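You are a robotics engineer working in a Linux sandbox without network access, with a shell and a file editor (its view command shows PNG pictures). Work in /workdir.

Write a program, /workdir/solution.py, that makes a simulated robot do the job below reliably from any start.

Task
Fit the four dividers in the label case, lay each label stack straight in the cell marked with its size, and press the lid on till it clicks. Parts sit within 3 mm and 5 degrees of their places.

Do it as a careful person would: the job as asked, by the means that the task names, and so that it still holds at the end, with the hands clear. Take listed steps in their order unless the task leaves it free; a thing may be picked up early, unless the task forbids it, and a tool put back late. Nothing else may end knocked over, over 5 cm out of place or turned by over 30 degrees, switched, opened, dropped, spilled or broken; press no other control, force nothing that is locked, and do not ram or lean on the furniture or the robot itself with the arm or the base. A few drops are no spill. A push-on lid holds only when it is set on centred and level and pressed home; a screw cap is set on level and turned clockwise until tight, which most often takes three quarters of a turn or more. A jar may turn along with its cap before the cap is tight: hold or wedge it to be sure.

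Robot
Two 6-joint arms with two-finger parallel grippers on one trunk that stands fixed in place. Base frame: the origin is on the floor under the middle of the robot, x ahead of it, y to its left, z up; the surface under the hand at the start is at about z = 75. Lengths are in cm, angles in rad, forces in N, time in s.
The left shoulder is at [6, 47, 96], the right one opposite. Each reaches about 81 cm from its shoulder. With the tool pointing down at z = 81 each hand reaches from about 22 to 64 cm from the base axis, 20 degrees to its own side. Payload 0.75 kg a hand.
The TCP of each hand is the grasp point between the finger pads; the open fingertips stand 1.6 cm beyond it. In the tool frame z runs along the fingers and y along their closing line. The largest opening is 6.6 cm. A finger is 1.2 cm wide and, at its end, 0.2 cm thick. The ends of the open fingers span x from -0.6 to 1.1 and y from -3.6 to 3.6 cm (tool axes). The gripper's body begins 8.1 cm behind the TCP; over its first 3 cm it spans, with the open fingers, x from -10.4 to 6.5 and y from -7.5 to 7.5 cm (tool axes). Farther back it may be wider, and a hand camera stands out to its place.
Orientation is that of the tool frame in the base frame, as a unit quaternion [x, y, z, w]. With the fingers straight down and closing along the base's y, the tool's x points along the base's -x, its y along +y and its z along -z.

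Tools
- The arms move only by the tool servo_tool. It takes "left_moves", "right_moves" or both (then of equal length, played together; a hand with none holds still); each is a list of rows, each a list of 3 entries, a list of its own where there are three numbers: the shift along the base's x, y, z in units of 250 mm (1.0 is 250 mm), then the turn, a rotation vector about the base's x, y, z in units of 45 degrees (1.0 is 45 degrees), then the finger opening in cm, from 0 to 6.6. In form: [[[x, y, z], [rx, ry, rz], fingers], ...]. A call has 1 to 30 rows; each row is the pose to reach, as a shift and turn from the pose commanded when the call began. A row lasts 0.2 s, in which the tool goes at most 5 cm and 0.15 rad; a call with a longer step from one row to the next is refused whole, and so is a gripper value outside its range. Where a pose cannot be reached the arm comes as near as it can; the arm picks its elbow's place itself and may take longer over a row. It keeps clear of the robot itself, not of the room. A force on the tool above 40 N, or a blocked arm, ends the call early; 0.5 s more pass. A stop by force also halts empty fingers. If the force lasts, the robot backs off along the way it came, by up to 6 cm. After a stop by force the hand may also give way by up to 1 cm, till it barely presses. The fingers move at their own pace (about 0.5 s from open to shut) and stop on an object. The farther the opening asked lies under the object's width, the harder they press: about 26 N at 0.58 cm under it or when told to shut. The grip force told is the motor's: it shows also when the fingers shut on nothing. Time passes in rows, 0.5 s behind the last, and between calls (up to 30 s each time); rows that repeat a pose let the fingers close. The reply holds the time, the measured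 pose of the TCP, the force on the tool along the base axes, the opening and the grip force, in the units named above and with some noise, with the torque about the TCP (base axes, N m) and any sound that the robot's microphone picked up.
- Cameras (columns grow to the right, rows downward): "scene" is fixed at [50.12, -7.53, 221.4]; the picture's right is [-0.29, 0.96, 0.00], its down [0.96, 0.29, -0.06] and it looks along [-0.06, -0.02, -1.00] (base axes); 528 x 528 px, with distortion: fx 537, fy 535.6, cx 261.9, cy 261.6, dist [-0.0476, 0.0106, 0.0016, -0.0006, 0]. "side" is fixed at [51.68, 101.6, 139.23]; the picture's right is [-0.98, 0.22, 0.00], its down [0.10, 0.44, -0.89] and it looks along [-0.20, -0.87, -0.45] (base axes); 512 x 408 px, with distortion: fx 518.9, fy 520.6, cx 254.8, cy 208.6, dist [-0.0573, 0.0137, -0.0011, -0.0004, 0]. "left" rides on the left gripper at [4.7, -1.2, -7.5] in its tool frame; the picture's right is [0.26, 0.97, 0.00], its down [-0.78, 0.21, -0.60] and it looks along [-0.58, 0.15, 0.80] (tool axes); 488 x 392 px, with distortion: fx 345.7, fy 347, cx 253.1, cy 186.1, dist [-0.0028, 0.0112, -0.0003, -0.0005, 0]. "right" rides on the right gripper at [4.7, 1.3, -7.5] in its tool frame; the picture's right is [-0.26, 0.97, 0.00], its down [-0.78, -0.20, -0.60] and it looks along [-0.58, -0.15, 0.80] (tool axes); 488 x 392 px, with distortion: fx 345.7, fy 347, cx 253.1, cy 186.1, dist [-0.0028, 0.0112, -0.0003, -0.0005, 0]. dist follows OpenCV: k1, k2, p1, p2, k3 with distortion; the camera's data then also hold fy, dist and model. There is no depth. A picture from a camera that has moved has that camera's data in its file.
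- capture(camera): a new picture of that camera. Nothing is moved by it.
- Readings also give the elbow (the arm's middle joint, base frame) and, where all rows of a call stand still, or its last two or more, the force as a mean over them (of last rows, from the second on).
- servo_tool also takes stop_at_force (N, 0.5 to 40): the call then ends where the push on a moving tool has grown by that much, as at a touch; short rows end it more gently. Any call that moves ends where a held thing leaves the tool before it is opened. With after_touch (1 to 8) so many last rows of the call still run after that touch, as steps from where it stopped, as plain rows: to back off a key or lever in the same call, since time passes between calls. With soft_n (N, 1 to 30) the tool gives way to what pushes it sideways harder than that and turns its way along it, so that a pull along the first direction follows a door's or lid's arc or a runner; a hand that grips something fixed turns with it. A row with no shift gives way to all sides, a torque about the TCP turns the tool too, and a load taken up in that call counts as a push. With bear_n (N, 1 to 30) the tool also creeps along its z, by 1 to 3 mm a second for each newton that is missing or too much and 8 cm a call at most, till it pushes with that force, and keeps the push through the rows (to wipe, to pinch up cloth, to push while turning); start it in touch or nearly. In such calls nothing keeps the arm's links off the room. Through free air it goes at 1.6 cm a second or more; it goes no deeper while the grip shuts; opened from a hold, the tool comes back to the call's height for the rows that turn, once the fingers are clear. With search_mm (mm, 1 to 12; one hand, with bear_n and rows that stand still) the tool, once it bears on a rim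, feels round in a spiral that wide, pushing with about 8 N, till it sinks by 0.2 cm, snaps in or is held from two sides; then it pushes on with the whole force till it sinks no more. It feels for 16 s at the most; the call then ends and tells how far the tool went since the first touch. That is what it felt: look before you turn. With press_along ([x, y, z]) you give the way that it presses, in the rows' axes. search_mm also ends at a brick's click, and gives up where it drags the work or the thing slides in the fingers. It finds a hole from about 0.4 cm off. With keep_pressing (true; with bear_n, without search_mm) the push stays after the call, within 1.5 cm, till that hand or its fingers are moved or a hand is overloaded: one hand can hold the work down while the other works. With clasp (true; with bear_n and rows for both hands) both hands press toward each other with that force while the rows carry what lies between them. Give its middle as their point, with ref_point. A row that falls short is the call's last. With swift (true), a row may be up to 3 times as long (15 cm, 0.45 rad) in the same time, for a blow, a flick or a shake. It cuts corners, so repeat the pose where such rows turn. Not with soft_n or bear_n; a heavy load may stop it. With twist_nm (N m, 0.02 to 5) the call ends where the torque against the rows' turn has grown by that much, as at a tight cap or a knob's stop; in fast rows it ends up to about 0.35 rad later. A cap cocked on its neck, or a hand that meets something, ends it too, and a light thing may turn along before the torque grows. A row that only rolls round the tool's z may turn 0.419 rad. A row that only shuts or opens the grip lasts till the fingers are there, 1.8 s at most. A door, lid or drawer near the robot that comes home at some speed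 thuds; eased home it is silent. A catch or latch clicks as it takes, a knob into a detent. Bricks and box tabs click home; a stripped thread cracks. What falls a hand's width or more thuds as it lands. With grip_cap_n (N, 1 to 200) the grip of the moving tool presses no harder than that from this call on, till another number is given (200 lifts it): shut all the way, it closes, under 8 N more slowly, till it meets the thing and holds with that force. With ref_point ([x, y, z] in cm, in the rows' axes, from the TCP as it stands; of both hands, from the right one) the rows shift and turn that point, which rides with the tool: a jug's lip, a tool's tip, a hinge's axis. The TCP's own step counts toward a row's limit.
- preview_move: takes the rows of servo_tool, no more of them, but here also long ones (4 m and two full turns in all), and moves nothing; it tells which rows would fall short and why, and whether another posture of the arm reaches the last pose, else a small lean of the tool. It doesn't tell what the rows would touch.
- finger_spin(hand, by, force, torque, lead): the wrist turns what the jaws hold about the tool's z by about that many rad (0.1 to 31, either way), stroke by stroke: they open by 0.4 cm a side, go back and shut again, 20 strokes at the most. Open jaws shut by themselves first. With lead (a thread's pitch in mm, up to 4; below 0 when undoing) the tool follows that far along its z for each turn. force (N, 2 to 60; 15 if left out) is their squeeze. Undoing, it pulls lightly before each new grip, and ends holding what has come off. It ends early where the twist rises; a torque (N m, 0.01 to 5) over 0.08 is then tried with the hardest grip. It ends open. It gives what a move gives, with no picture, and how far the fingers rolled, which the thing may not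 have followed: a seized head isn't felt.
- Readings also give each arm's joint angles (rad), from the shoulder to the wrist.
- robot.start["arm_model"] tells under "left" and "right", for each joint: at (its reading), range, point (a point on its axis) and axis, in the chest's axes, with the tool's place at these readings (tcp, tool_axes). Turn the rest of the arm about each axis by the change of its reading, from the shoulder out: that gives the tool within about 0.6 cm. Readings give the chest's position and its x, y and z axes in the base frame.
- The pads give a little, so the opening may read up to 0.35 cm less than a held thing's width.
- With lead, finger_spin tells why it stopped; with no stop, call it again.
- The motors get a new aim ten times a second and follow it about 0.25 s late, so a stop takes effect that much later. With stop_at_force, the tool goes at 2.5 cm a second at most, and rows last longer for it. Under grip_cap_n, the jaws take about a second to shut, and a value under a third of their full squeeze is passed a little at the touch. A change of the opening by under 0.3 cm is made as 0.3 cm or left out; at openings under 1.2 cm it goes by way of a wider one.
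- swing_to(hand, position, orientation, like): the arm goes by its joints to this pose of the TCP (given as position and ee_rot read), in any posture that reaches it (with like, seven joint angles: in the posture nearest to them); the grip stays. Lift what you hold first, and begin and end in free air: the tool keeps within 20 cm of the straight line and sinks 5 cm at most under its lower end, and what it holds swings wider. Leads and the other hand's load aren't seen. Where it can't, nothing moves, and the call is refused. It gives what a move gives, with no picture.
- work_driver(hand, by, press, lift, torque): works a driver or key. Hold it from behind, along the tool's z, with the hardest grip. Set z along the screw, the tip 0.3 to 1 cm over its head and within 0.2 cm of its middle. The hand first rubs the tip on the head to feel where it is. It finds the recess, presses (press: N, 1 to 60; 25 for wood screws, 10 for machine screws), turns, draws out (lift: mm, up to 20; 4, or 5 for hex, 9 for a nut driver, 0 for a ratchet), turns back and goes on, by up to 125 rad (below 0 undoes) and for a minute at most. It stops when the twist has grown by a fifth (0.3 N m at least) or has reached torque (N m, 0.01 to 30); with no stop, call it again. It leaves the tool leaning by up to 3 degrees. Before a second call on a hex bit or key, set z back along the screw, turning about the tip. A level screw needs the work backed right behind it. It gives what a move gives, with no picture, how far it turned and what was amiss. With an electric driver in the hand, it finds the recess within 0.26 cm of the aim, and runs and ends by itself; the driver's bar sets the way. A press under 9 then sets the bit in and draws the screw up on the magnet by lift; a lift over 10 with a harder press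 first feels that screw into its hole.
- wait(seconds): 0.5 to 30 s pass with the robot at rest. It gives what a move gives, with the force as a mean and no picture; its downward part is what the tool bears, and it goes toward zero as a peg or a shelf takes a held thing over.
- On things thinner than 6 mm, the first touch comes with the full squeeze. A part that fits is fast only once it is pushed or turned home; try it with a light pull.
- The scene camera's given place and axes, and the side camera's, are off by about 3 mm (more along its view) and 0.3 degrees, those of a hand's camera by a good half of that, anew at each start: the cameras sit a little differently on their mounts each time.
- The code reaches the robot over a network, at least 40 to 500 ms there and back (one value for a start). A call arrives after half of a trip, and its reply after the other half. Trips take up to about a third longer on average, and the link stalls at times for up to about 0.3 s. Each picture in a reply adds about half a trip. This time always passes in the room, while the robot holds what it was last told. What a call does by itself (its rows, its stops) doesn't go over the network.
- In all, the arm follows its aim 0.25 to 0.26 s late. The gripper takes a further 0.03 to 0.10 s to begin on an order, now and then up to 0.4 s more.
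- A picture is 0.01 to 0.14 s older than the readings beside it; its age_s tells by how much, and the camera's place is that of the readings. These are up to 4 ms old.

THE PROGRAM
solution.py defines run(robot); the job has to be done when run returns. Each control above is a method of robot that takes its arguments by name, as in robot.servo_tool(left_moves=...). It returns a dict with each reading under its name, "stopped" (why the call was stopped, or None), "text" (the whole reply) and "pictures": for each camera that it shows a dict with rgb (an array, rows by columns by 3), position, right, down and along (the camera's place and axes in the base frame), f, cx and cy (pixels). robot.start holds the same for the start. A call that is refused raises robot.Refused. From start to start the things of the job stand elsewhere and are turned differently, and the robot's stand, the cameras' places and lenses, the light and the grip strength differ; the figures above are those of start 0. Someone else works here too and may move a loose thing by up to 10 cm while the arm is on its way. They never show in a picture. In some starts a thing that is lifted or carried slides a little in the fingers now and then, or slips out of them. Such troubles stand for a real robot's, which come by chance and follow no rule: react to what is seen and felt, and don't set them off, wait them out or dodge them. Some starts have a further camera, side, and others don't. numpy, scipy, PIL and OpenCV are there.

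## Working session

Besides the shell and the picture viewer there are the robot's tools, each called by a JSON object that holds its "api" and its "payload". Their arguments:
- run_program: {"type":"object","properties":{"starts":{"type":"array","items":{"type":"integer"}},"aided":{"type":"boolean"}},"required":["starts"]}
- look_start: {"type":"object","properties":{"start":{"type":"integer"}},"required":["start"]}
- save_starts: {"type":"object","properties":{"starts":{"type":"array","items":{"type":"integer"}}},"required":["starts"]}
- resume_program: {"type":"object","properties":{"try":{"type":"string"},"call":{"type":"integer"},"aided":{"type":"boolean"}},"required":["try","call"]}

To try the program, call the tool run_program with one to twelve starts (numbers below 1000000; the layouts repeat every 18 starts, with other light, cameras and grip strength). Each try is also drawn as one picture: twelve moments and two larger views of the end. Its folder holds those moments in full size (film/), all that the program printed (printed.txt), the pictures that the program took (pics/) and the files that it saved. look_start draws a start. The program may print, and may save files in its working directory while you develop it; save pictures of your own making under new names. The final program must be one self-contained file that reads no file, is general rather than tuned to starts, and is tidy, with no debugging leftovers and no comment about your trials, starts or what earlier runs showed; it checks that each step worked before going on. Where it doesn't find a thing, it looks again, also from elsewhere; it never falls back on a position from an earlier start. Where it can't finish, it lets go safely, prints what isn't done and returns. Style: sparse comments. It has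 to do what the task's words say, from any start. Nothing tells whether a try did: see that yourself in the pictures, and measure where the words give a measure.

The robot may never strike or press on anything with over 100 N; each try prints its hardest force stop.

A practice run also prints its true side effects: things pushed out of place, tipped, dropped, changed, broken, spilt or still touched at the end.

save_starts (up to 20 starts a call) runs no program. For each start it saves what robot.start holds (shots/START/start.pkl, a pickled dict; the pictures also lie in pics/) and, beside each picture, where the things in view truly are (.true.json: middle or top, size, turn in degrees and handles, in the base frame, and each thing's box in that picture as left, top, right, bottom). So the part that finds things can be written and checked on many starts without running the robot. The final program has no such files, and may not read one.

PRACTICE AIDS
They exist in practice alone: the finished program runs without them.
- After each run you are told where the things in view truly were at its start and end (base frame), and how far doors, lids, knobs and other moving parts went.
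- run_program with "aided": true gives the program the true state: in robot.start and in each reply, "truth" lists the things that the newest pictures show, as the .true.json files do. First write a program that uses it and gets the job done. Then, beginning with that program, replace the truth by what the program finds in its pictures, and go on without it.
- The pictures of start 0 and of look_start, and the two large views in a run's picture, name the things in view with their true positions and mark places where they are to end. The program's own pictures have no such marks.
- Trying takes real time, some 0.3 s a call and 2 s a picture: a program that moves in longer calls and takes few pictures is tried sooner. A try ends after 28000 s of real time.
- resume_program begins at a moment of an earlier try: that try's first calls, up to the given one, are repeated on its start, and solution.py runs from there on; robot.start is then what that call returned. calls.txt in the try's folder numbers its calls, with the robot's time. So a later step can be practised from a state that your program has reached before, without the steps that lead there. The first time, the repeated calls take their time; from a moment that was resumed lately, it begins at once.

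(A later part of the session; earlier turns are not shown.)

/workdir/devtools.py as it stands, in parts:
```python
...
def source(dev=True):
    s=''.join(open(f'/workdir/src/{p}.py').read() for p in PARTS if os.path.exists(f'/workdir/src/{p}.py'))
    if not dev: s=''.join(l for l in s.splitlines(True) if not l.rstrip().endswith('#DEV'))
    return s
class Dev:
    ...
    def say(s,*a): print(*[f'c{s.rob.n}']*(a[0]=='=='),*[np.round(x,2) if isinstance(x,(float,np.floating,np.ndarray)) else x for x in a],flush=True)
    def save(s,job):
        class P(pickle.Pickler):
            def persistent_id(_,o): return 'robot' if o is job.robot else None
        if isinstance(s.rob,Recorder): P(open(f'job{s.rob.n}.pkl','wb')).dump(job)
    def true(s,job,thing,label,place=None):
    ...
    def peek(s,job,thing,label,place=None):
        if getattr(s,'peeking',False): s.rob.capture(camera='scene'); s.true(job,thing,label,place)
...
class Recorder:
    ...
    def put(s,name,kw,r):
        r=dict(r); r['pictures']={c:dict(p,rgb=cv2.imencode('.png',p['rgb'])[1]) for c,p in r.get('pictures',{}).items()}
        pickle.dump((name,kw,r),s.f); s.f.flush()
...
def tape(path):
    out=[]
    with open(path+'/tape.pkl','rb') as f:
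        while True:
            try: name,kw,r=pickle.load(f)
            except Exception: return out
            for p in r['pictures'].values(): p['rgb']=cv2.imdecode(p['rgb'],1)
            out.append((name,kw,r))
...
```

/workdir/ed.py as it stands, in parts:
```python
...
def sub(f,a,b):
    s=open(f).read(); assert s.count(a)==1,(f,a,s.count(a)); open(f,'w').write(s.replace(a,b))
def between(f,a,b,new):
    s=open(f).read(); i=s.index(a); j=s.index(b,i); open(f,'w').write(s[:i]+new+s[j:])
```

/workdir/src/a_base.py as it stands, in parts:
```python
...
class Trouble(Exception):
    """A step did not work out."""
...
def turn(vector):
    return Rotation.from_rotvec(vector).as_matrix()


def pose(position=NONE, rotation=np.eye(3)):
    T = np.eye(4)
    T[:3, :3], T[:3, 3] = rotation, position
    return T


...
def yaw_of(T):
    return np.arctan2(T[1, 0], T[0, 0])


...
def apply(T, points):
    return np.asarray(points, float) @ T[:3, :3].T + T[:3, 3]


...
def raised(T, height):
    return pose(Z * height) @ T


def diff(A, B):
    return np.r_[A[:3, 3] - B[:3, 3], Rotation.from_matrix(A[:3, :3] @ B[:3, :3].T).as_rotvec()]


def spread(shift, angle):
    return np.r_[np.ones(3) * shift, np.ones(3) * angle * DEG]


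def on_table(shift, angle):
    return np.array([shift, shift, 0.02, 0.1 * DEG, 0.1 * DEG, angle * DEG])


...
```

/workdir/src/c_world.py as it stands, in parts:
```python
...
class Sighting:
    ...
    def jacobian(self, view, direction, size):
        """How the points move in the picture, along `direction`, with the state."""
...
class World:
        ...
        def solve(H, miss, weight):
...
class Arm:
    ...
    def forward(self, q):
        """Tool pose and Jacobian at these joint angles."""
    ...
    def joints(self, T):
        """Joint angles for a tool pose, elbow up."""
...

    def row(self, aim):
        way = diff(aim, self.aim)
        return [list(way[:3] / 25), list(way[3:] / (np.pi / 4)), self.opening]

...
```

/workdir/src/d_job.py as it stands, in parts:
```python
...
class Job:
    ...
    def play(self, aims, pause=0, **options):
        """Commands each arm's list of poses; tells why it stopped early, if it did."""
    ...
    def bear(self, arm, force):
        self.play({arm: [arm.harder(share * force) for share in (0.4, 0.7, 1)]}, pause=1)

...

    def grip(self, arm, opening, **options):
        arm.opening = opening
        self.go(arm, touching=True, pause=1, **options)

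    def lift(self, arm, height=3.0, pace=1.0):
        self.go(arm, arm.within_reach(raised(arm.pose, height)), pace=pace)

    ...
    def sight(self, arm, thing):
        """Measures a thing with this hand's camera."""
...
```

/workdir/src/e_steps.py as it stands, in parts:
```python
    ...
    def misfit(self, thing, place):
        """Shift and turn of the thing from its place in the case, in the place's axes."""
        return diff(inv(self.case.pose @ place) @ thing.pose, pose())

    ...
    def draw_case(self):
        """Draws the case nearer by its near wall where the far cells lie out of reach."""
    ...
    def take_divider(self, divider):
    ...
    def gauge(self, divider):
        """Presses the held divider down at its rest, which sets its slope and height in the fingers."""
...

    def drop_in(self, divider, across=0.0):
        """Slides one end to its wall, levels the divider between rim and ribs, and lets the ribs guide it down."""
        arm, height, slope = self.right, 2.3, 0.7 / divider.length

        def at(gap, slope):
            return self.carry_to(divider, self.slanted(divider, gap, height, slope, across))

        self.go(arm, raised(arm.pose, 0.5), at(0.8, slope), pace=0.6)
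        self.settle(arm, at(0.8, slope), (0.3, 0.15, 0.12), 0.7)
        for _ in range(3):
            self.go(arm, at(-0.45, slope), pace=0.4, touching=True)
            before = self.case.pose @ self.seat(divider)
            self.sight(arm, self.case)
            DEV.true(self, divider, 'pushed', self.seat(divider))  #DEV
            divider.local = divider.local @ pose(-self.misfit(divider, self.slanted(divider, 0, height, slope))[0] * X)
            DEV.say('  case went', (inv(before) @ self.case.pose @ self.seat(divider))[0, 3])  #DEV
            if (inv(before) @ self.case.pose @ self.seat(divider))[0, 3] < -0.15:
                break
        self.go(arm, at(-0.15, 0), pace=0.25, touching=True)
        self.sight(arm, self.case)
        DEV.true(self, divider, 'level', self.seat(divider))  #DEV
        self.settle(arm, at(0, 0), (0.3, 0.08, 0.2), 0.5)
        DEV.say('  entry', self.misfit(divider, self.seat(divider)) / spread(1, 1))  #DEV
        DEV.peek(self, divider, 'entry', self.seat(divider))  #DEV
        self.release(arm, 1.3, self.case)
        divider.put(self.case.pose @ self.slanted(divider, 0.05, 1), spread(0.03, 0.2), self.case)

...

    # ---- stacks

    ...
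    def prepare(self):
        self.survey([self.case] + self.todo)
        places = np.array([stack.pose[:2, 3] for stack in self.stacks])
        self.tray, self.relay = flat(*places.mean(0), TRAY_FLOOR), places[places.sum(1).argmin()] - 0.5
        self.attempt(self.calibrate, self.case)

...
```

```bash
cd /workdir; cat devtools.py; cat solution.py; cat exp.py; cat exp_full.py; cat ed.py; ls runs; ls runs/013_start0 | head -30
```

```text
import numpy as np, cv2, pickle, os, time, gzip
np.set_printoptions(precision=2,suppress=True,linewidth=200)
PARTS=['a_base','b_see','c_world','d_job','e_steps']
def source(dev=True):
    s=''.join(open(f'/workdir/src/{p}.py').read() for p in PARTS if os.path.exists(f'/workdir/src/{p}.py'))
    if not dev: s=''.join(l for l in s.splitlines(True) if not l.rstrip().endswith('#DEV'))
    return s
class Dev:
    def __init__(s,out='fits',draw=True): s.n=0; s.k=0; s.out=out; s.draw=draw; s.ns=None; s.quiet=False; s.pic=0; os.makedirs(out,exist_ok=True)
    def say(s,*a): print(*[f'c{s.rob.n}']*(a[0]=='=='),*[np.round(x,2) if isinstance(x,(float,np.floating,np.ndarray)) else x for x in a],flush=True)
    def save(s,job):
        class P(pickle.Pickler):
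            def persistent_id(_,o): return 'robot' if o is job.robot else None
        if isinstance(s.rob,Recorder): P(open(f'job{s.rob.n}.pkl','wb')).dump(job)
    def true(s,job,thing,label,place=None):
        ns=s.ns; tr=s.rob.last.get('truth'); tr=tr.get('things') if isinstance(tr,dict) else tr; out=[]
        if place is not None: out+=[job.misfit(thing,place)/ns['spread'](1,1)]
        if tr:
            name='label stack' if thing in job.stacks else 'case lid' if thing is job.lid else 'label case' if thing is job.case else thing.name
            c=[t for t in tr if t['name']==name]; k=[t for t in tr if t['name']=='label case']
            if c:
                t=min(c,key=lambda t:np.linalg.norm(t['centre']-thing.pose[:3,3]-[0,0,1]))
                if place is None: out+=['true-est',np.array(t['centre'][:2])-thing.pose[:2,3]]
                elif k:
                    C=ns['flat'](*k[0]['centre'][:2],75,np.radians(k[0]['yaw']+90))@place; T=ns['flat'](*t['centre'][:2],t['foot_top_z'][0],np.radians(t['yaw']+90*('divider' not in name)))
                    d=ns['inv'](C)@T; out+=['true',d[:3,3],int(round((np.degrees(ns['yaw_of'](d))+90)%180-90)),t['tilt']]
        s.say(' '*2*(label!='placed')+label,*out)
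    def peek(s,job,thing,label,place=None):
        if getattr(s,'peeking',False): s.rob.capture(camera='scene'); s.true(job,thing,label,place)
    def trouble(s,job,thing):
        if isinstance(s.rob,Recorder): s.say('  (trouble at call',s.rob.n,')')
    def restore(s,path):
        class U(pickle.Unpickler):
            def persistent_load(_,o): return s.rob
        return U(open(path,'rb')).load()
    def move(s,L):
        ns=s.ns; r=s.reply
        if s.quiet and not r['stopped']: return
        for arm,t in L['ways'].items():
            e=ns['diff'](arm.pose,t[-1]) if t else np.zeros(6)
            print(f"  t{r['time']:.0f} c{s.rob.n} {arm.name[0]} n{len(L['aims'][arm])}",np.round(arm.pose[:3,3],1),'err',np.round(e[:3]*10,1),np.round(e[3:]*57.3,1),'F',np.round(arm.force),'g',arm.gap,(r['stopped'] or '')[:110],' '.join(x for x in r['text'].split('\n') if any(w in x.lower() for w in ('sound','click','thud','heard'))),flush=True)
    def fit(s,L):
        view,seen=L['view'],L['seen']; good=(abs(L['miss'])<1.2)&(L['trust']>.1); hue=seen.right_hues(view); ok=not(L['share']<L['least'] or L['surprise']>80 or hue<.45)
        s.n+=1; names='+'.join(b.name[:5] for b in L['bodies']) if len(L['bodies'])<4 else f"{L['bodies'][0].name[:5]}+{len(L['bodies'])-1}"
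        rms=np.sqrt(np.mean(L['miss'][good]**2)) if good.any() else 9
        print(f"  fit{s.n} {view.camera.parent.name[0]} {names} n{len(good)} share {L['share']:.2f} rms {rms:.2f} sur {L['surprise']:.0f} hue {hue:.2f}",'' if ok else 'FAIL',flush=True)
        if s.draw:
            z=2; im=cv2.resize(((view.rgb/255)**.8*255).astype(np.uint8)[:,:,::-1],None,fx=z,fy=z,interpolation=cv2.INTER_CUBIC).copy()
            cv2.drawContours(im,cv2.findContours(cv2.resize(view.mask,None,fx=z,fy=z),cv2.RETR_LIST,cv2.CHAIN_APPROX_SIMPLE)[0],-1,(160,90,0),1)
            for u,g in zip(view.project(seen.points()),good): cv2.circle(im,tuple(np.round(((u+.5)*z-.5)*8).astype(int)),12,(0,255,0) if g else (0,0,255),-1,cv2.LINE_AA,3)
            cv2.imwrite(f'{s.out}/{s.n:03d}.jpg',im,[cv2.IMWRITE_JPEG_QUALITY,88])
class Recorder:
    def __init__(s,robot):
        s.robot=robot; s.start=robot.start; s.Refused=robot.Refused; s.f=open('tape.pkl','wb'); s.n=0; s.last=robot.start; s.put('start',{},robot.start)
    def put(s,name,kw,r):
        r=dict(r); r['pictures']={c:dict(p,rgb=cv2.imencode('.png',p['rgb'])[1]) for c,p in r.get('pictures',{}).items()}
        pickle.dump((name,kw,r),s.f); s.f.flush()
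    def __getattr__(s,name):
        def call(**kw):
            r=getattr(s.robot,name)(**kw); s.n+=1; s.last=r; s.put(name,kw,r); return r
        return call
def tape(path):
    out=[]
    with open(path+'/tape.pkl','rb') as f:
        while True:
            try: name,kw,r=pickle.load(f)
            except Exception: return out
            for p in r['pictures'].values(): p['rgb']=cv2.imdecode(p['rgb'],1)
            out.append((name,kw,r))
class End(BaseException): pass
class Replay:
    class Refused(Exception): pass
    def __init__(s,path): s.t=tape(path); s.start=s.last=s.t[0][2]; s.n=0
    def __getattr__(s,name):
        def call(**kw):
            if s.n+1>=len(s.t): raise End('tape end')
            n,k,r=s.t[s.n+1]
            if n!=name or k.get('camera')!=kw.get('camera'): raise End(f'diverged at {s.n+1}: {name} {kw.get("camera")} vs {n} {k.get("camera")}')
            s.n+=1; s.last=r; return r
        return call
def load(rob=None,out='fits',draw=True):
    import types,sys
    m=types.ModuleType('sol'); sys.modules['sol']=m; ns=m.__dict__
    D=Dev(out,draw); ns['DEV']=D; D.ns=ns; D.rob=rob
    exec(compile(source(),'sol','exec'),ns); return ns
import sys; sys.path.insert(0,'/workdir')
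import devtools, contextlib, traceback
def run(robot):
    rob=devtools.Recorder(robot); ns=devtools.load(rob); e={}
    with open('log.txt','w') as f, contextlib.redirect_stdout(f):
        try:
            exec(open('/workdir/exp.py').read(),e); e['main'](ns,rob)
        except Exception: traceback.print_exc(file=f)
import numpy as np
def main(ns,robot):
    D=ns['DEV']; D.peeking=True; job=ns['Job'](robot); job.prepare(); arm=job.right
    for k,offs in ((0,(0.25,-0.25,0)),(2,(0.15,)),(1,(0,0.25,-0.25,0.15)),(3,(-0.15,0))):
        d=job.dividers[k]; seat=job.seat(d); D.save(job)
        for a in offs:
            D.say('==',d.name,a)
            try:
                if not d.parent: job.draw_case()
                job.take_divider(d); job.gauge(d); job.drop_in(d,a); job.press_home(d); job.check_divider(d)
            except ns['Trouble'] as t:
                print('TROUBLE',t)
                if arm.load: return
def main(ns,robot):
    ns['run'](robot); robot.capture(camera='scene')
A,B,C,D,E=['src/%s.py'%p for p in ('a_base','b_see','c_world','d_job','e_steps')]
def sub(f,a,b):
    s=open(f).read(); assert s.count(a)==1,(f,a,s.count(a)); open(f,'w').write(s.replace(a,b))
def between(f,a,b,new):
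    s=open(f).read(); i=s.index(a); j=s.index(b,i); open(f,'w').write(s[:i]+new+s[j:])
002_start1
003_start1
004_start10
004_start13
004_start2
004_start6
005_start2
005_start6
006_start11
006_start15
006_start3
006_start4
007_start11
007_start4
008_start0
008_start3
009_start0
009_start11
009_start15
009_start2
009_start6
009_start9
010_start11
010_start15
010_start22
010_start43
010_start64
010_start85
011_start112
011_start131
011_start151
011_start176
011_start196
011_start199
011_start219
011_start242
011_start262
011_start282
011_start301
011_start323
012_start0
013_start0
calls.txt
film
film.png
fits
job157.pkl
job2.pkl
job209.pkl
job325.pkl
job8.pkl
log.txt
pics
printed.txt
solution.py
tape.pkl
```

View /workdir/start0/pics/000_scene.png

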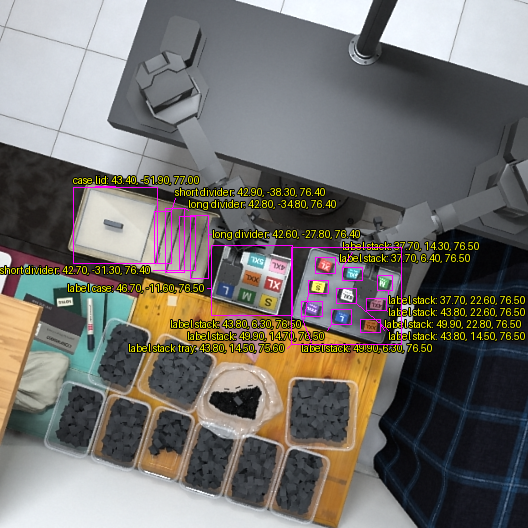

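```bash
cd /workdir; grep -v "^  t[0-9]\|  fit" runs/013_start0/log.txt | cut -c1-170 | head -150
```

```text
case 0.84 [ 47.  -11.5] 0.0
lid 0.87 [ 44. -51.] 3.0
rack 0.93 [ 43.5 -43. ] 1.5
L 0.8 [50.5 14.5] -6.0
6XL 0.8 [44.25 14.5 ] 0.0
S 0.79 [44.25  6.25] 6.0
XXL 0.71 [51.   22.75] 6.0
4XL 0.68 [44.25 22.5 ] 6.0
XXXL 0.65 [50.5   6.25] -6.0
5XL 0.64 [38.25 14.25] 6.0
XL 0.43 [38.5   6.25] -6.0
M 0.4 [38.5 22.5] -6.0
c2 == case 0
c8 == long divider 0.25
  slide 0.0 [18.94 19.47 19.43 20.64 21.47 23.72 20.8  19.32 18.42 17.34 16.92]
  slide 0.0 [11.61 14.14 14.41 14.64 14.86 18.   14.77 13.68 12.85 11.87 11.68]
  pick true-est [-0.13 -0.28]
  held [ 0.93  0.91  5.47  0.81 -6.59 -0.09] true [0.87 0.83 4.6 ] 0 6
  rest [-0.14  0.05 -0.11 -0.19 -0.43 -0.97]
  gauged [ 0.9   1.05  1.35 -0.12 -8.8  -0.98] true [0.77 1.04 0.  ] -1 9
  pushed [-0.09  0.32  2.51  0.25 -2.44  0.26] true [-0.04  0.25  2.2 ] 0 2
  case went -0.12
  pushed [-0.06  0.35  2.48  0.08 -2.55  0.36] true [-0.1   0.35  2.1 ] 1 2
  case went -0.26
  level [-0.06  0.42  2.32 -0.02 -0.29  0.36] true [0.   0.35 2.3 ] 1 0
  entry [ 0.01  0.14  2.3  -0.04 -0.12  0.34]
  entry [ 0.01  0.14  2.3  -0.04 -0.12  0.34] true [0.1  0.05 2.3 ] 1 0
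  dropped [-0.  0.  1. -0. -0. -0.] true [ 0.1  -0.05  0.  ] 0 0
  poke 1 [ 0.   -0.28  0.54] [0.8 0.8 1.4]
  poked [-0.  0.  1. -0. -0. -0.] true [ 0.1  -0.05  0.  ] 0 0
  poke -1 [-0.01  0.01  0.08] [-3.5 -4.1  9.5]
  poked [-0.  0.  1. -0. -0. -0.] true [ 0.1  -0.05  0.  ] 0 0
  poke 1 [0.17 0.   0.2 ] [-1.5 -0.7  9.5]
  poked [-0.  0.  1. -0. -0. -0.] true [ 0.1  -0.05  0.  ] 0 0
placed [ 0. -0.  0.  0. -0.  0.] true [ 0.1  -0.05  0.  ] 0 0
c61 == long divider -0.25
  pick true-est [ 0.27 -0.37]
  held [ 1.11  1.15  5.92  0.   -8.41  0.15] true [0.9  1.15 4.6 ] 0 9
  rest [ 0.05 -0.28  0.08 -0.21 -0.6   0.28]
  gauged [ 1.09  0.72  1.38 -0.23 -8.8   0.26] true [0.9  0.75 0.  ] 0 9
  pushed [-0.09 -0.17  2.79 -0.08 -2.52  0.37] true [-0.05 -0.25  2.4 ] 1 3
  case went -0.17
  level [-0.11 -0.18  2.63  0.02 -0.29  0.29] true [-0.15 -0.25  2.6 ] 0 0
  entry [-0.07 -0.2   2.37 -0.12  0.05  0.01]
  entry [-0.07 -0.2   2.37 -0.12  0.05  0.01] true [-0.05 -0.25  2.4 ] 0 0
  dropped [ 0. -0.  1.  0. -0. -0.] true [ 0.05 -0.05  0.  ] 0 0
  poke 1 [ 0.03 -0.04  0.88] [-3.9 -3.8  2.1]
  poked [ 0. -0.  1.  0. -0. -0.] true [ 0.05 -0.05  0.  ] 0 0
  poke -1 [-0.13 -0.   -0.02] [ 0.5  1.3 12.7]
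  poked [ 0. -0.  1.  0. -0. -0.] true [ 0.05 -0.05  0.  ] 0 0
  poke 1 [-0.11  0.08  0.01] [ 0.4 -1.  11.8]
  poked [ 0. -0.  1.  0. -0. -0.] true [ 0.05 -0.05  0.  ] 0 0
placed [ 0.  0.  0.  0. -0.  0.] true [ 0.15 -0.05  0.  ] 0 0
c111 == long divider 0
  pick true-est [ 0.34 -0.32]
  held [ 1.04  0.93  6.12  0.   -8.54  0.02] true [0.93 0.87 4.7 ] 0 9
  rest [ 0.03 -0.22  0.04 -0.47 -0.68 -0.21]
  gauged [ 1.08  0.78  1.37 -0.45 -8.8  -0.25] true [0.93 0.87 0.  ] 0 9
  pushed [-0.08  0.16  2.72  0.23 -2.22  0.69] true [-0.16  0.15  2.4 ] 0 2
  case went -0.16
  level [-0.03 -0.01  2.39 -0.07 -0.17  0.09] true [-0.05 -0.05  2.4 ] 0 0
  entry [-0.03 -0.01  2.39 -0.07 -0.17  0.09]
  entry [-0.03 -0.01  2.39 -0.07 -0.17  0.09] true [-0.05 -0.05  2.4 ] 0 0
  dropped [ 0. -0.  1.  0. -0.  0.] true [-0.05 -0.05  0.  ] 0 0
  poke 1 [ 0.   -0.2   0.48] [1.3 0.1 1.6]
  poked [ 0. -0.  1.  0. -0.  0.] true [-0.05 -0.05  0.  ] 0 0
  poke -1 [-0.24  0.13 -0.03] [-3.4 -2.4 10. ]
  poked [ 0. -0.  1.  0. -0.  0.] true [-0.05 -0.05  0.  ] 0 1
  poke 1 [-0.45 -0.34  0.67] [0.4 0.7 2.1]
  poked [ 0. -0.  1.  0. -0.  0.] true [-0.05 -0.05  0.  ] 0 0
TROUBLE it does not go home
c157 == long divider 0.15
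  slide 0.0 [17.8  17.95 18.71 19.4  20.64 23.91 20.95 19.88 19.12 18.67 18.7 ]
  slide 0.0 [11.8  12.48 12.55 13.05 13.59 14.27 12.99 12.98 12.09 11.38  9.83]
  pick true-est [-0.04 -0.36]
  held [  1.16   1.09   5.79  -0.96 -11.03   0.37] true [0.92 1.17 3.9 ] 0 12
  rest [-0.04  0.09  0.05  0.39  0.5  -0.16]
  gauged [ 1.01  1.09  1.36  0.4  -8.8  -0.13] true [0.82 1.16 0.  ] -1 9
  pushed [ 0.02  0.19  2.59  0.1  -2.77  0.41] true [-0.12  0.24  2.2 ] 0 3
  case went -0.2
  level [-0.06  0.2   2.16 -0.06 -0.62  0.12] true [-0.02  0.15  2.1 ] 0 1
  entry [0.03 0.09 2.22 0.26 0.07 0.31]
  entry [0.03 0.09 2.22 0.26 0.07 0.31] true [0.09 0.05 2.2 ] 0 0
  dropped [-0.  0.  1. -0.  0. -0.] true [-0.01  0.05  0.  ] 0 0
  poke 1 [-0.25 -0.13  0.64] [-0.3 -0.2  2.8]
  poked [-0.  0.  1. -0.  0. -0.] true [-0.01  0.05  0.  ] 0 0
  poke -1 [-0.13  0.02  0.04] [-1.3  0.3  8.7]
  poked [-0.  0.  1. -0.  0. -0.] true [-0.01  0.05  0.  ] 0 0
  poke 1 [-0.16  0.03 -0.1 ] [1.1 1.1 5.3]
  poked [-0.  0.  1. -0.  0. -0.] true [-0.01  0.05  0.  ] 0 0
placed [ 0.  0.  0.  0. -0. -0.] true [-0.01  0.05  0.  ] 0 0
c209 == short divider 0
  slide -0.1 [3.75 3.88 3.89 4.43 4.94 6.22 4.45 3.77 3.29 2.92 2.56]
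  slide 0.0 [2.53 2.81 3.28 3.39 3.8  4.09 3.65 3.3  2.92 2.47 2.25]
  pick true-est [ 0.18 -0.26]
  held [ 0.49 -1.51  5.04 -1.41 -2.56 -0.06] true [ 0.44 -1.43  4.6 ] 0 3
  rest [-0.05 -0.03  0.03 -0.48 -0.11  0.17]
  gauged [ 1.09 -1.03  2.22 -0.49 -3.37  0.15] true [ 1.03 -1.01  1.8 ] 0 4
  pushed [-0.04 -0.11  2.7   0.15 -2.97 -0.47] true [-0.15 -0.15  2.3 ] -1 3
  case went -0.16
  level [-0.03 -0.09  2.49  0.12 -0.39 -0.27] true [-0.05 -0.05  2.4 ] -1 0
  entry [-0.05  0.16  2.4   0.43 -0.03  0.01]
  entry [-0.05  0.16  2.4   0.43 -0.03  0.01] true [-0.06  0.15  2.4 ] 0 0
  dropped [ 0. -0.  1.  0. -0.  0.] true [0.05 0.05 0.  ] 0 0
  poke 1 [-0.08  0.13  0.83] [ 0.5 -0.2  2. ]
  poked [ 0. -0.  1.  0. -0.  0.] true [0.05 0.05 0.  ] 0 0
  poke -1 [-0.06 -0.18 -0.  ] [-0.5 -0.8  9.6]
  poked [ 0. -0.  1.  0. -0.  0.] true [0.05 0.05 0.  ] 0 0
  poke 1 [-0.04 -0.08  0.09] [ 0.5  1.1 12.3]
  poked [ 0. -0.  1.  0. -0.  0.] true [0.05 0.05 0.  ] 0 0
placed [-0. -0.  0. -0.  0. -0.] true [0.05 0.05 0.  ] 0 0
c263 == short divider 0.25
  pick true-est [ 0.45 -0.28]
  held [ 1.29 -0.81  6.14  0.03 -3.12 -0.08] true [ 1.26 -0.73  5.7 ] 0 3
  rest [-0.06  0.33  0.04 -0.31 -0.77  0.01]
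  gauged [ 1.08 -0.67  2.22 -0.31 -3.37 -0.  ] true [ 1.06 -0.63  1.7 ] 0 4
  pushed [-0.37  0.13  2.45  0.13 -2.36 -1.12] true [0.2  0.25 2.1 ] -1 3
  case went -0.0
  pushed [-0.37  0.14  2.63 -0.05 -2.39 -0.91] true [-0.1   0.15  2.3 ] -1 3
  case went -0.04
  pushed [-0.07  0.13  2.66  0.2  -2.54 -0.67] true [-0.04  0.15  2.3 ] -1 3
  case went -0.12
  level [-0.07  0.1   2.34  0.19 -0.05 -0.45] true [0.06 0.15 2.3 ] -1 0
  entry [0.03 0.25 2.29 0.13 0.06 0.02]
  entry [0.03 0.25 2.29 0.13 0.06 0.02] true [0.06 0.35 2.1 ] 0 0
  dropped [ 0. -0.  1.  0.  0. -0.] true [ 0.14 -0.75  2.  ] 0 94
  poke 1 [ 0.08 -0.16  0.93] [ 1.2 -0.3  1. ]
  poked [ 0. -0.  1.  0.  0. -0.] true [ 0.14 -0.75  2.  ] 0 94
  poke -1 [0.06 0.23 0.59] [-3.  -4.  17.5]
  poked [ 0. -0.  1.  0.  0. -0.] true [ 0.04 -0.75  2.  ] -1 83
  poke 1 [0.16 0.02 0.6 ] [-3.9 -3.2 15.5]
  poked [ 0. -0.  1.  0.  0. -0.] true [ 0.04 -0.65  2.  ] 0 95
TROUBLE it does not go home
c311 == short divider -0.25
  pick true-est [ 0.42 -0.99]
TROUBLE it is not between the fingers
c323 == short divider 0.15
TROUBLE the case is not where it was
c325 == short divider -0.15
  slide -0.4 [5.22 5.31 5.77 5.9  5.95 5.92 5.74 5.54 5.51 5.54 5.06]
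  slide -0.2 [4.8  4.96 4.8  4.82 4.86 4.87 4.82 4.64 4.28 3.98 3.74]
  pick true-est [ 0.75 -0.26]
  held [ 1.39  3.36  5.37 -0.82 -2.97  0.36] true [2.1  3.31 4.9 ] 0 3
  rest [-0.23  0.16  0.06  0.14 -0.46  0.13]
  gauged [ 0.9   1.16  2.21  0.14 -3.37  0.13] true [1.57 1.12 1.8 ] 0 4
  pushed [-0.65 -0.04  2.73  0.07 -3.01  0.28] true [-0.05 -0.05  2.3 ] 0 3
  case went 0.01
  pushed [-0.21 -0.07  2.91 -0.12 -2.77  0.75] true [ 0.   -0.05  2.5 ] 1 3
  case went -0.4
  level [-0.13 -0.07  2.67  0.2  -0.28 -0.2 ] true [-0.1  -0.05  2.6 ] 0 0
```

```bash
cd /workdir; export OMP_NUM_THREADS=1; grep -n "c14[89]\|c15[0-7]" runs/013_start0/log.txt | cut -c1-200; python -c "
import devtools
t=devtools.tape('runs/013_start0')
for i in (152,153,154,155):
    n,k,r=t[i]; print(i,n,r['text'][:900]); print()
"
```

```text
210:  t214 c148 r n7 [ 48.3 -18.9  79.1] err [-2.3  1.3  0.6] [ 0.  -0.1  0. ] F [-1.  0.  1.] g 0.0  
213:  t218 c151 r n4 [ 48.4 -18.9  82.1] err [-1.5  0.7  0.9] [-0.1  0.1  0.3] F [-0.  1. -4.] g 0.0  
214:  t221 c152 r n9 [48.6 -6.4 81.4] err [ 0.8 -0.8 -4.3] [-0.   0.1  0.4] F [-5. -3.  2.] g 0.0  
215:  t222 c153 r n2 [48.7 -6.2 82. ] err [1.3 1.2 1. ] [0.4 0.1 0.5] F [ 4.  3. -2.] g 0.0  
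216:  t223 c154 r n7 [48.5 -6.2 80.8] err [-0.4  0.6 19.7] [0.6 0.3 0.6] F [0. 1. 2.] g 0.0  
219:  t227 c157 r n3 [48.5 -6.3 83.4] err [-0.5 -0.5 15.2] [0.3 0.5 0.8] F [ 1.  0. -3.] g 0.0  
221:c157 == long divider 0.15
152 servo_tool time: 220.6
left_position: [34.8, 27.42, 92.34]
left_ee_rot: [0.703, -0.686, 0.154, 0.11]
left_force: [-0.7, 0.0, 0.1]
left_wrist_torque: [0.03, 0.0, -0.01]
left_finger_gap: 6.59
left_grip_force: 0.0
left_joint angles: [0.419, -0.052, 0.0, 2.162, 0.419, 0.857, 1.765]
left_elbow: [9.98, 45.21, 126.3]
right_position: [49.05, -6.79, 81.36]
right_ee_rot: [0.902, 0.373, 0.2, -0.086]
right_force: [-4.7, -3.3, 1.7]
right_wrist_torque: [-0.12, 0.04, 0.03]
right_finger_gap: 0.0
right_grip_force: 19.3
right_joint angles: [0.744, 0.73, 0.0, 1.363, 0.042, 0.611, 3.07]
right_elbow: [24.0, -30.5, 114.38]
right joints allow a turn about the tool's z of: [0.0, -6.109]
chest position: [-0.01, -0.01, 96.0]
chest axes: [[1.0, 0.0, 0.0], [0.0, 1.0, 0.0], [0.0, 0.0, 1.0]]

153 servo_tool time: 221.7
left_position: [34.8, 27.41, 92.34]
left_ee_rot: [0.703, -0.686, 0.154, 0.11]
left_force: [0.5, -1.3, -0.2]
left_wrist_torque: [0.0, -0.03, -0.02]
left_finger_gap: 6.59
left_grip_force: 0.0
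left_joint angles: [0.419, -0.052, 0.0, 2.162, 0.419, 0.857, 1.765]
left_elbow: [9.98, 45.21, 126.3]
right_position: [49.1, -6.59, 81.89]
right_ee_rot: [0.901, 0.373, 0.201, -0.09]
right_force: [3.7, 3.1, -2.0]
right_wrist_torque: [-0.06, 0.06, 0.02]
right_finger_gap: 0.0
right_grip_force: 19.2
right_joint angles: [0.744, 0.724, 0.0, 1.356, 0.052, 0.62, 3.063]
right_elbow: [23.9, -30.49, 114.51]
right joints allow a turn about the tool's z of: [0.0, -6.109]
chest position: [-0.01, -0.01, 96.0]
chest axes: [[1.0, 0.0, 0.0], [0.0, 1.0, 0.0], [0.0, 0.0, 1.0]]

154 servo_tool time: 223.3
left_position: [34.8, 27.41, 92.34]
left_ee_rot: [0.703, -0.686, 0.154, 0.11]
left_force: [1.5, 0.1, -0.8]
left_wrist_torque: [0.01, -0.04, 0.01]
left_finger_gap: 6.59
left_grip_force: 0.2
left_joint angles: [0.419, -0.052, 0.0, 2.162, 0.421, 0.857, 1.765]
left_elbow: [9.98, 45.21, 126.3]
right_position: [48.94, -6.65, 80.77]
right_ee_rot: [0.901, 0.373, 0.2, -0.092]
right_force: [0.5, 0.6, 1.9]
right_wrist_torque: [-0.12, 0.07, 0.0]
right_finger_gap: 0.0
right_grip_force: 19.5
right_joint angles: [0.744, 0.738, 0.0, 1.37, 0.061, 0.592, 3.054]
right_elbow: [24.1, -30.39, 114.2]
right hand out of reach, approached as far as the arm can: row 4 (row 4: joint 6 at its end (1 is at the shoulder); short by 0.7 cm and 0.017 rad)
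right joints allow a turn about the tool's z of: [0.0, -6.109]
chest position: [-0.01, -0.01, 96.0]
chest axes: [[1.0, 0.0, 0.0], [0.0, 1.0, 0.0], [0.0, 0.0

155 servo_tool time: 224.9
left_position: [34.8, 27.42, 92.34]
left_ee_rot: [0.703, -0.686, 0.154, 0.11]
left_force: [0.7, -0.9, 0.2]
left_wrist_torque: [0.02, 0.02, 0.01]
left_finger_gap: 6.59
left_grip_force: 0.0
left_joint angles: [0.419, -0.052, 0.0, 2.162, 0.421, 0.857, 1.765]
left_elbow: [9.98, 45.21, 126.3]
right_position: [48.52, -7.05, 79.47]
right_ee_rot: [0.903, 0.376, 0.191, -0.087]
right_force: [0.4, 0.7, 2.1]
right_wrist_torque: [-0.13, 0.06, 0.04]
right_finger_gap: 0.0
right_grip_force: 19.5
right_joint angles: [0.744, 0.754, 0.0, 1.386, 0.061, 0.581, 3.053]
right_elbow: [24.29, -30.19, 113.8]
right joints allow a turn about the tool's z of: [0.0, -6.109]
chest position: [-0.01, -0.01, 96.0]
chest axes: [[1.0, 0.0, 0.0], [0.0, 1.0, 0.0], [0.0, 0.0, 1.0]]
```

```bash
cd /workdir; cp -r src src_ctx5; cat > e1.py <<'EOF'
from ed import *
sub(C,'''    def row(self, aim):''','''    def swivel(self, way):
        """The command that shifts the tool sideways and turns it about the upright by the wrist alone."""
        step = np.r_[NONE, np.linalg.solve(self.jacobian[[0, 1, 5], 3:], way[[0, 1, 5]])]
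        slack, self.slack = self.slack, np.clip(self.slack + step / 0.001, -1, 1)
        return self.forward(self.joints(self.aim) + step + self.DEAD_BAND * (self.slack - slack))[0]

    def row(self, aim):''')
sub(D,'''    def grip(self, arm, opening''','''    def trim(self, arm, target, axes=(X, Y), tries=4):
        """Lines the tool up along these of its axes and in yaw with the wrist, whose joints have the least play."""
        level = np.array(axes) @ turn(Z * yaw_of(target)).T
        for _ in range(tries):
            miss = diff(target, arm.pose)
            miss[:3] = np.clip(level @ miss[:3], -0.4, 0.4) @ level
            DEV.say('    trim', level @ miss[:3], miss[5] / DEG, miss[2], diff(target, arm.pose)[2])  #DEV
            if np.linalg.norm(miss[:3]) + 8 * abs(miss[5]) < 0.05:
                break
            self.play({arm: [arm.swivel(miss)]}, pause=1)

    def grip(self, arm, opening''')
between(E,"        self.go(arm, at(-0.15, 0), pace=0.25","    # ---- stacks",'''        self.trim(arm, at(0, slope), [Y], 2)
        self.go(arm, raised(at(-0.15, 0), -0.1), pace=0.25, touching=True)
        self.sight(arm, self.case)
        if self.misfit(divider, self.seat(divider))[2] > height + 0.1:
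            self.go(arm, raised(at(-0.15, 0), -0.15), pace=0.25, touching=True)
        DEV.true(self, divider, 'level', self.seat(divider))  #DEV
        self.trim(arm, at(0, 0), [Y])
        DEV.peek(self, divider, 'entry', self.seat(divider))  #DEV

    def press_home(self, divider):
        """Lets the divider sink and presses on it; where the fingers still find it up, they rock it into its slots."""
        arm, seat = self.right, self.seat(divider)
        low = arm.pose[2, 3] - apply(arm.pose, TIP)[2] + 0.5 * abs(arm.pose[2, 0])
        grasp = inv(divider.local)
        grasp[1:3, 3] = 0, HIGH + low

        def on(height, across=0.0):
            return self.case.pose @ seat @ pose((0, across, height)) @ grasp

        arm.load, divider.play = None, on_table(0.5, 3)
        divider.put(self.case.pose @ seat, spread(0.03, 0.2), self.case)
        for sway in (0.12, 0.2, 0.3, 0.2):
            self.grip(arm, 1.3)
            DEV.peek(self, divider, 'dropped', seat)  #DEV
            if abs(diff(on(0.6), arm.pose)[2]) > 0.2:
                self.go(arm, on(0.6), pace=0.6)
            self.trim(arm, on(0.6), [Y])
            self.grip(arm, 0)
            up = arm.gap > 0.4 * THICK
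            self.go(arm, on(-0.1), pace=0.4, touching=True)
            self.bear(arm, 4)
            DEV.say('  pressed', up, diff(arm.pose, on(0))[:3], arm.force)  #DEV
            if up:
                for side in (1, -1, 0):
                    self.trim(arm, on(0, side * sway), [Y], 1)
                    DEV.say('  rocked', diff(arm.pose, on(0))[:3], arm.force)  #DEV
                    DEV.peek(self, divider, 'rocked', seat)  #DEV
            height = diff(arm.pose, on(0))[2]
            if not up and height < 0.3:
                break
            self.go(arm, arm.pose, touching=True)
        self.grip(arm, 1.3 * up)
        self.lift(arm)
        DEV.peek(self, divider, 'placed', seat)  #DEV
        if up or abs(height) > 0.3:
            raise Trouble('it does not sit in its slots')

    def fit_divider(self, divider):
        if not self.right.load:
            self.draw_case()
            self.take_divider(divider)
        self.gauge(divider)
        self.line_up(divider)
        self.press_home(divider)

''')
sub(E,'''    def drop_in(self, divider, across=0.0):
        """Slides one end to its wall, levels the divider between rim and ribs, and lets the ribs guide it down."""''','''    def line_up(self, divider, across=0.0):
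        """Slides one end to its wall and levels the divider over its slots, between the rim and the ribs."""''')
EOF
python e1.py; cat > exp.py <<'EOF'
import numpy as np
def main(ns,robot):
    D=ns['DEV']; D.peeking=True; job=ns['Job'](robot); job.prepare(); arm=job.right
    for k,offs in ((0,(0.3,-0.3,0)),(2,(0.4,0)),(1,(0,0.25,-0.3,0.35)),(3,(-0.25,0))):
        d=job.dividers[k]; seat=job.seat(d); D.save(job)
        for a in offs:
            D.say('==',d.name,a)
            try:
                if not d.parent: job.draw_case()
                job.take_divider(d); job.gauge(d); job.line_up(d,a); job.press_home(d)
            except ns['Trouble'] as t:
                print('TROUBLE',t)
                if arm.load: return
EOF
python -c "
import devtools; compile(devtools.source(),'s','exec')"; sed -n '/def line_up/,/def press_home/p' src/e_steps.py
```

```text
    def line_up(self, divider, across=0.0):
        """Slides one end to its wall and levels the divider over its slots, between the rim and the ribs."""
        arm, height, slope = self.right, 2.3, 0.7 / divider.length

        def at(gap, slope):
            return self.carry_to(divider, self.slanted(divider, gap, height, slope, across))

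        self.go(arm, raised(arm.pose, 0.5), at(0.8, slope), pace=0.6)
        self.settle(arm, at(0.8, slope), (0.3, 0.15, 0.12), 0.7)
        for _ in range(3):
            self.go(arm, at(-0.45, slope), pace=0.4, touching=True)
            before = self.case.pose @ self.seat(divider)
            self.sight(arm, self.case)
            DEV.true(self, divider, 'pushed', self.seat(divider))  #DEV
            divider.local = divider.local @ pose(-self.misfit(divider, self.slanted(divider, 0, height, slope))[0] * X)
            DEV.say('  case went', (inv(before) @ self.case.pose @ self.seat(divider))[0, 3])  #DEV
            if (inv(before) @ self.case.pose @ self.seat(divider))[0, 3] < -0.15:
                break
        self.trim(arm, at(0, slope), [Y], 2)
        self.go(arm, raised(at(-0.15, 0), -0.1), pace=0.25, touching=True)
        self.sight(arm, self.case)
        if self.misfit(divider, self.seat(divider))[2] > height + 0.1:
            self.go(arm, raised(at(-0.15, 0), -0.15), pace=0.25, touching=True)
        DEV.true(self, divider, 'level', self.seat(divider))  #DEV
        self.trim(arm, at(0, 0), [Y])
        DEV.peek(self, divider, 'entry', self.seat(divider))  #DEV

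    def press_home(self, divider):
```

{"api": "run_program", "payload": {"starts": [0], "aided": true}}

```text
start 0: the program ran to its end; ended at 724 s after 584 calls; force stops 0; side effects: none; picture: runs/014_start0/film.png
truly, at the start (base frame, cm): label case middle [46.7, -11.6, 76.5], turned -89.0 degrees; long divider middle [42.6, -27.8, 76.4], turned 2.0 degrees; short divider middle [42.7, -31.3, 76.4], turned 2.0 degrees; long divider middle [42.8, -34.8, 76.4], turned 2.0 degrees; short divider middle [42.9, -38.3, 76.4], turned 2.0 degrees; label stack middle [43.8, 6.3, 76.5], turned -86.0 degrees; label stack middle [37.7, 22.6, 76.5], turned -93.0 degrees; label stack middle [49.9, 14.7, 76.5], turned -92.0 degrees; label stack middle [37.7, 6.4, 76.5], turned -96.0 degrees; label stack middle [49.9, 22.8, 76.5], turned -83.0 degrees; label stack middle [49.9, 6.3, 76.5], turned -94.0 degrees; label stack middle [43.8, 22.6, 76.5], turned -83.0 degrees; label stack middle [37.7, 14.3, 76.5], turned -85.0 degrees; label stack middle [43.8, 14.5, 76.5], turned -90.0 degrees; case lid middle [43.4, -51.9, 77.0], turned -88.0 degrees; label stack tray middle [43.8, 14.5, 75.6], turned -90.0 degrees
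truly, at the end (base frame, cm): label case middle [41.6, -12.6, 76.5], turned -88.0 degrees; long divider middle [44.1, -12.5, 76.4], turned -88.0 degrees; short divider middle [41.5, -9.6, 76.4], turned 2.0 degrees; long divider middle [39.0, -12.7, 76.4], turned -88.0 degrees; short divider middle [41.7, -15.7, 76.4], turned 2.0 degrees; label stack middle [43.8, 6.3, 76.5], turned -86.0 degrees; label stack middle [37.7, 22.6, 76.5], turned -93.0 degrees; label stack middle [49.9, 14.7, 76.5], turned -92.0 degrees; label stack middle [37.7, 6.4, 76.5], turned -96.0 degrees; label stack middle [49.9, 22.8, 76.5], turned -83.0 degrees; label stack middle [49.9, 6.3, 76.5], turned -94.0 degrees; label stack middle [43.8, 22.6, 76.5], turned -83.0 degrees; label stack middle [37.7, 14.3, 76.5], turned -85.0 degrees; label stack middle [43.8, 14.5, 76.5], turned -90.0 degrees; case lid middle [43.4, -51.9, 77.0], turned -88.0 degrees; pink rag middle [62.0, -9.3, 75.2], its own corners [[58.3, -4.2, 75.0], [57.9, -14.4, 75.1], [61.8, -16.4, 75.4], [68.6, -4.2, 75.4]], 75% lying open
```

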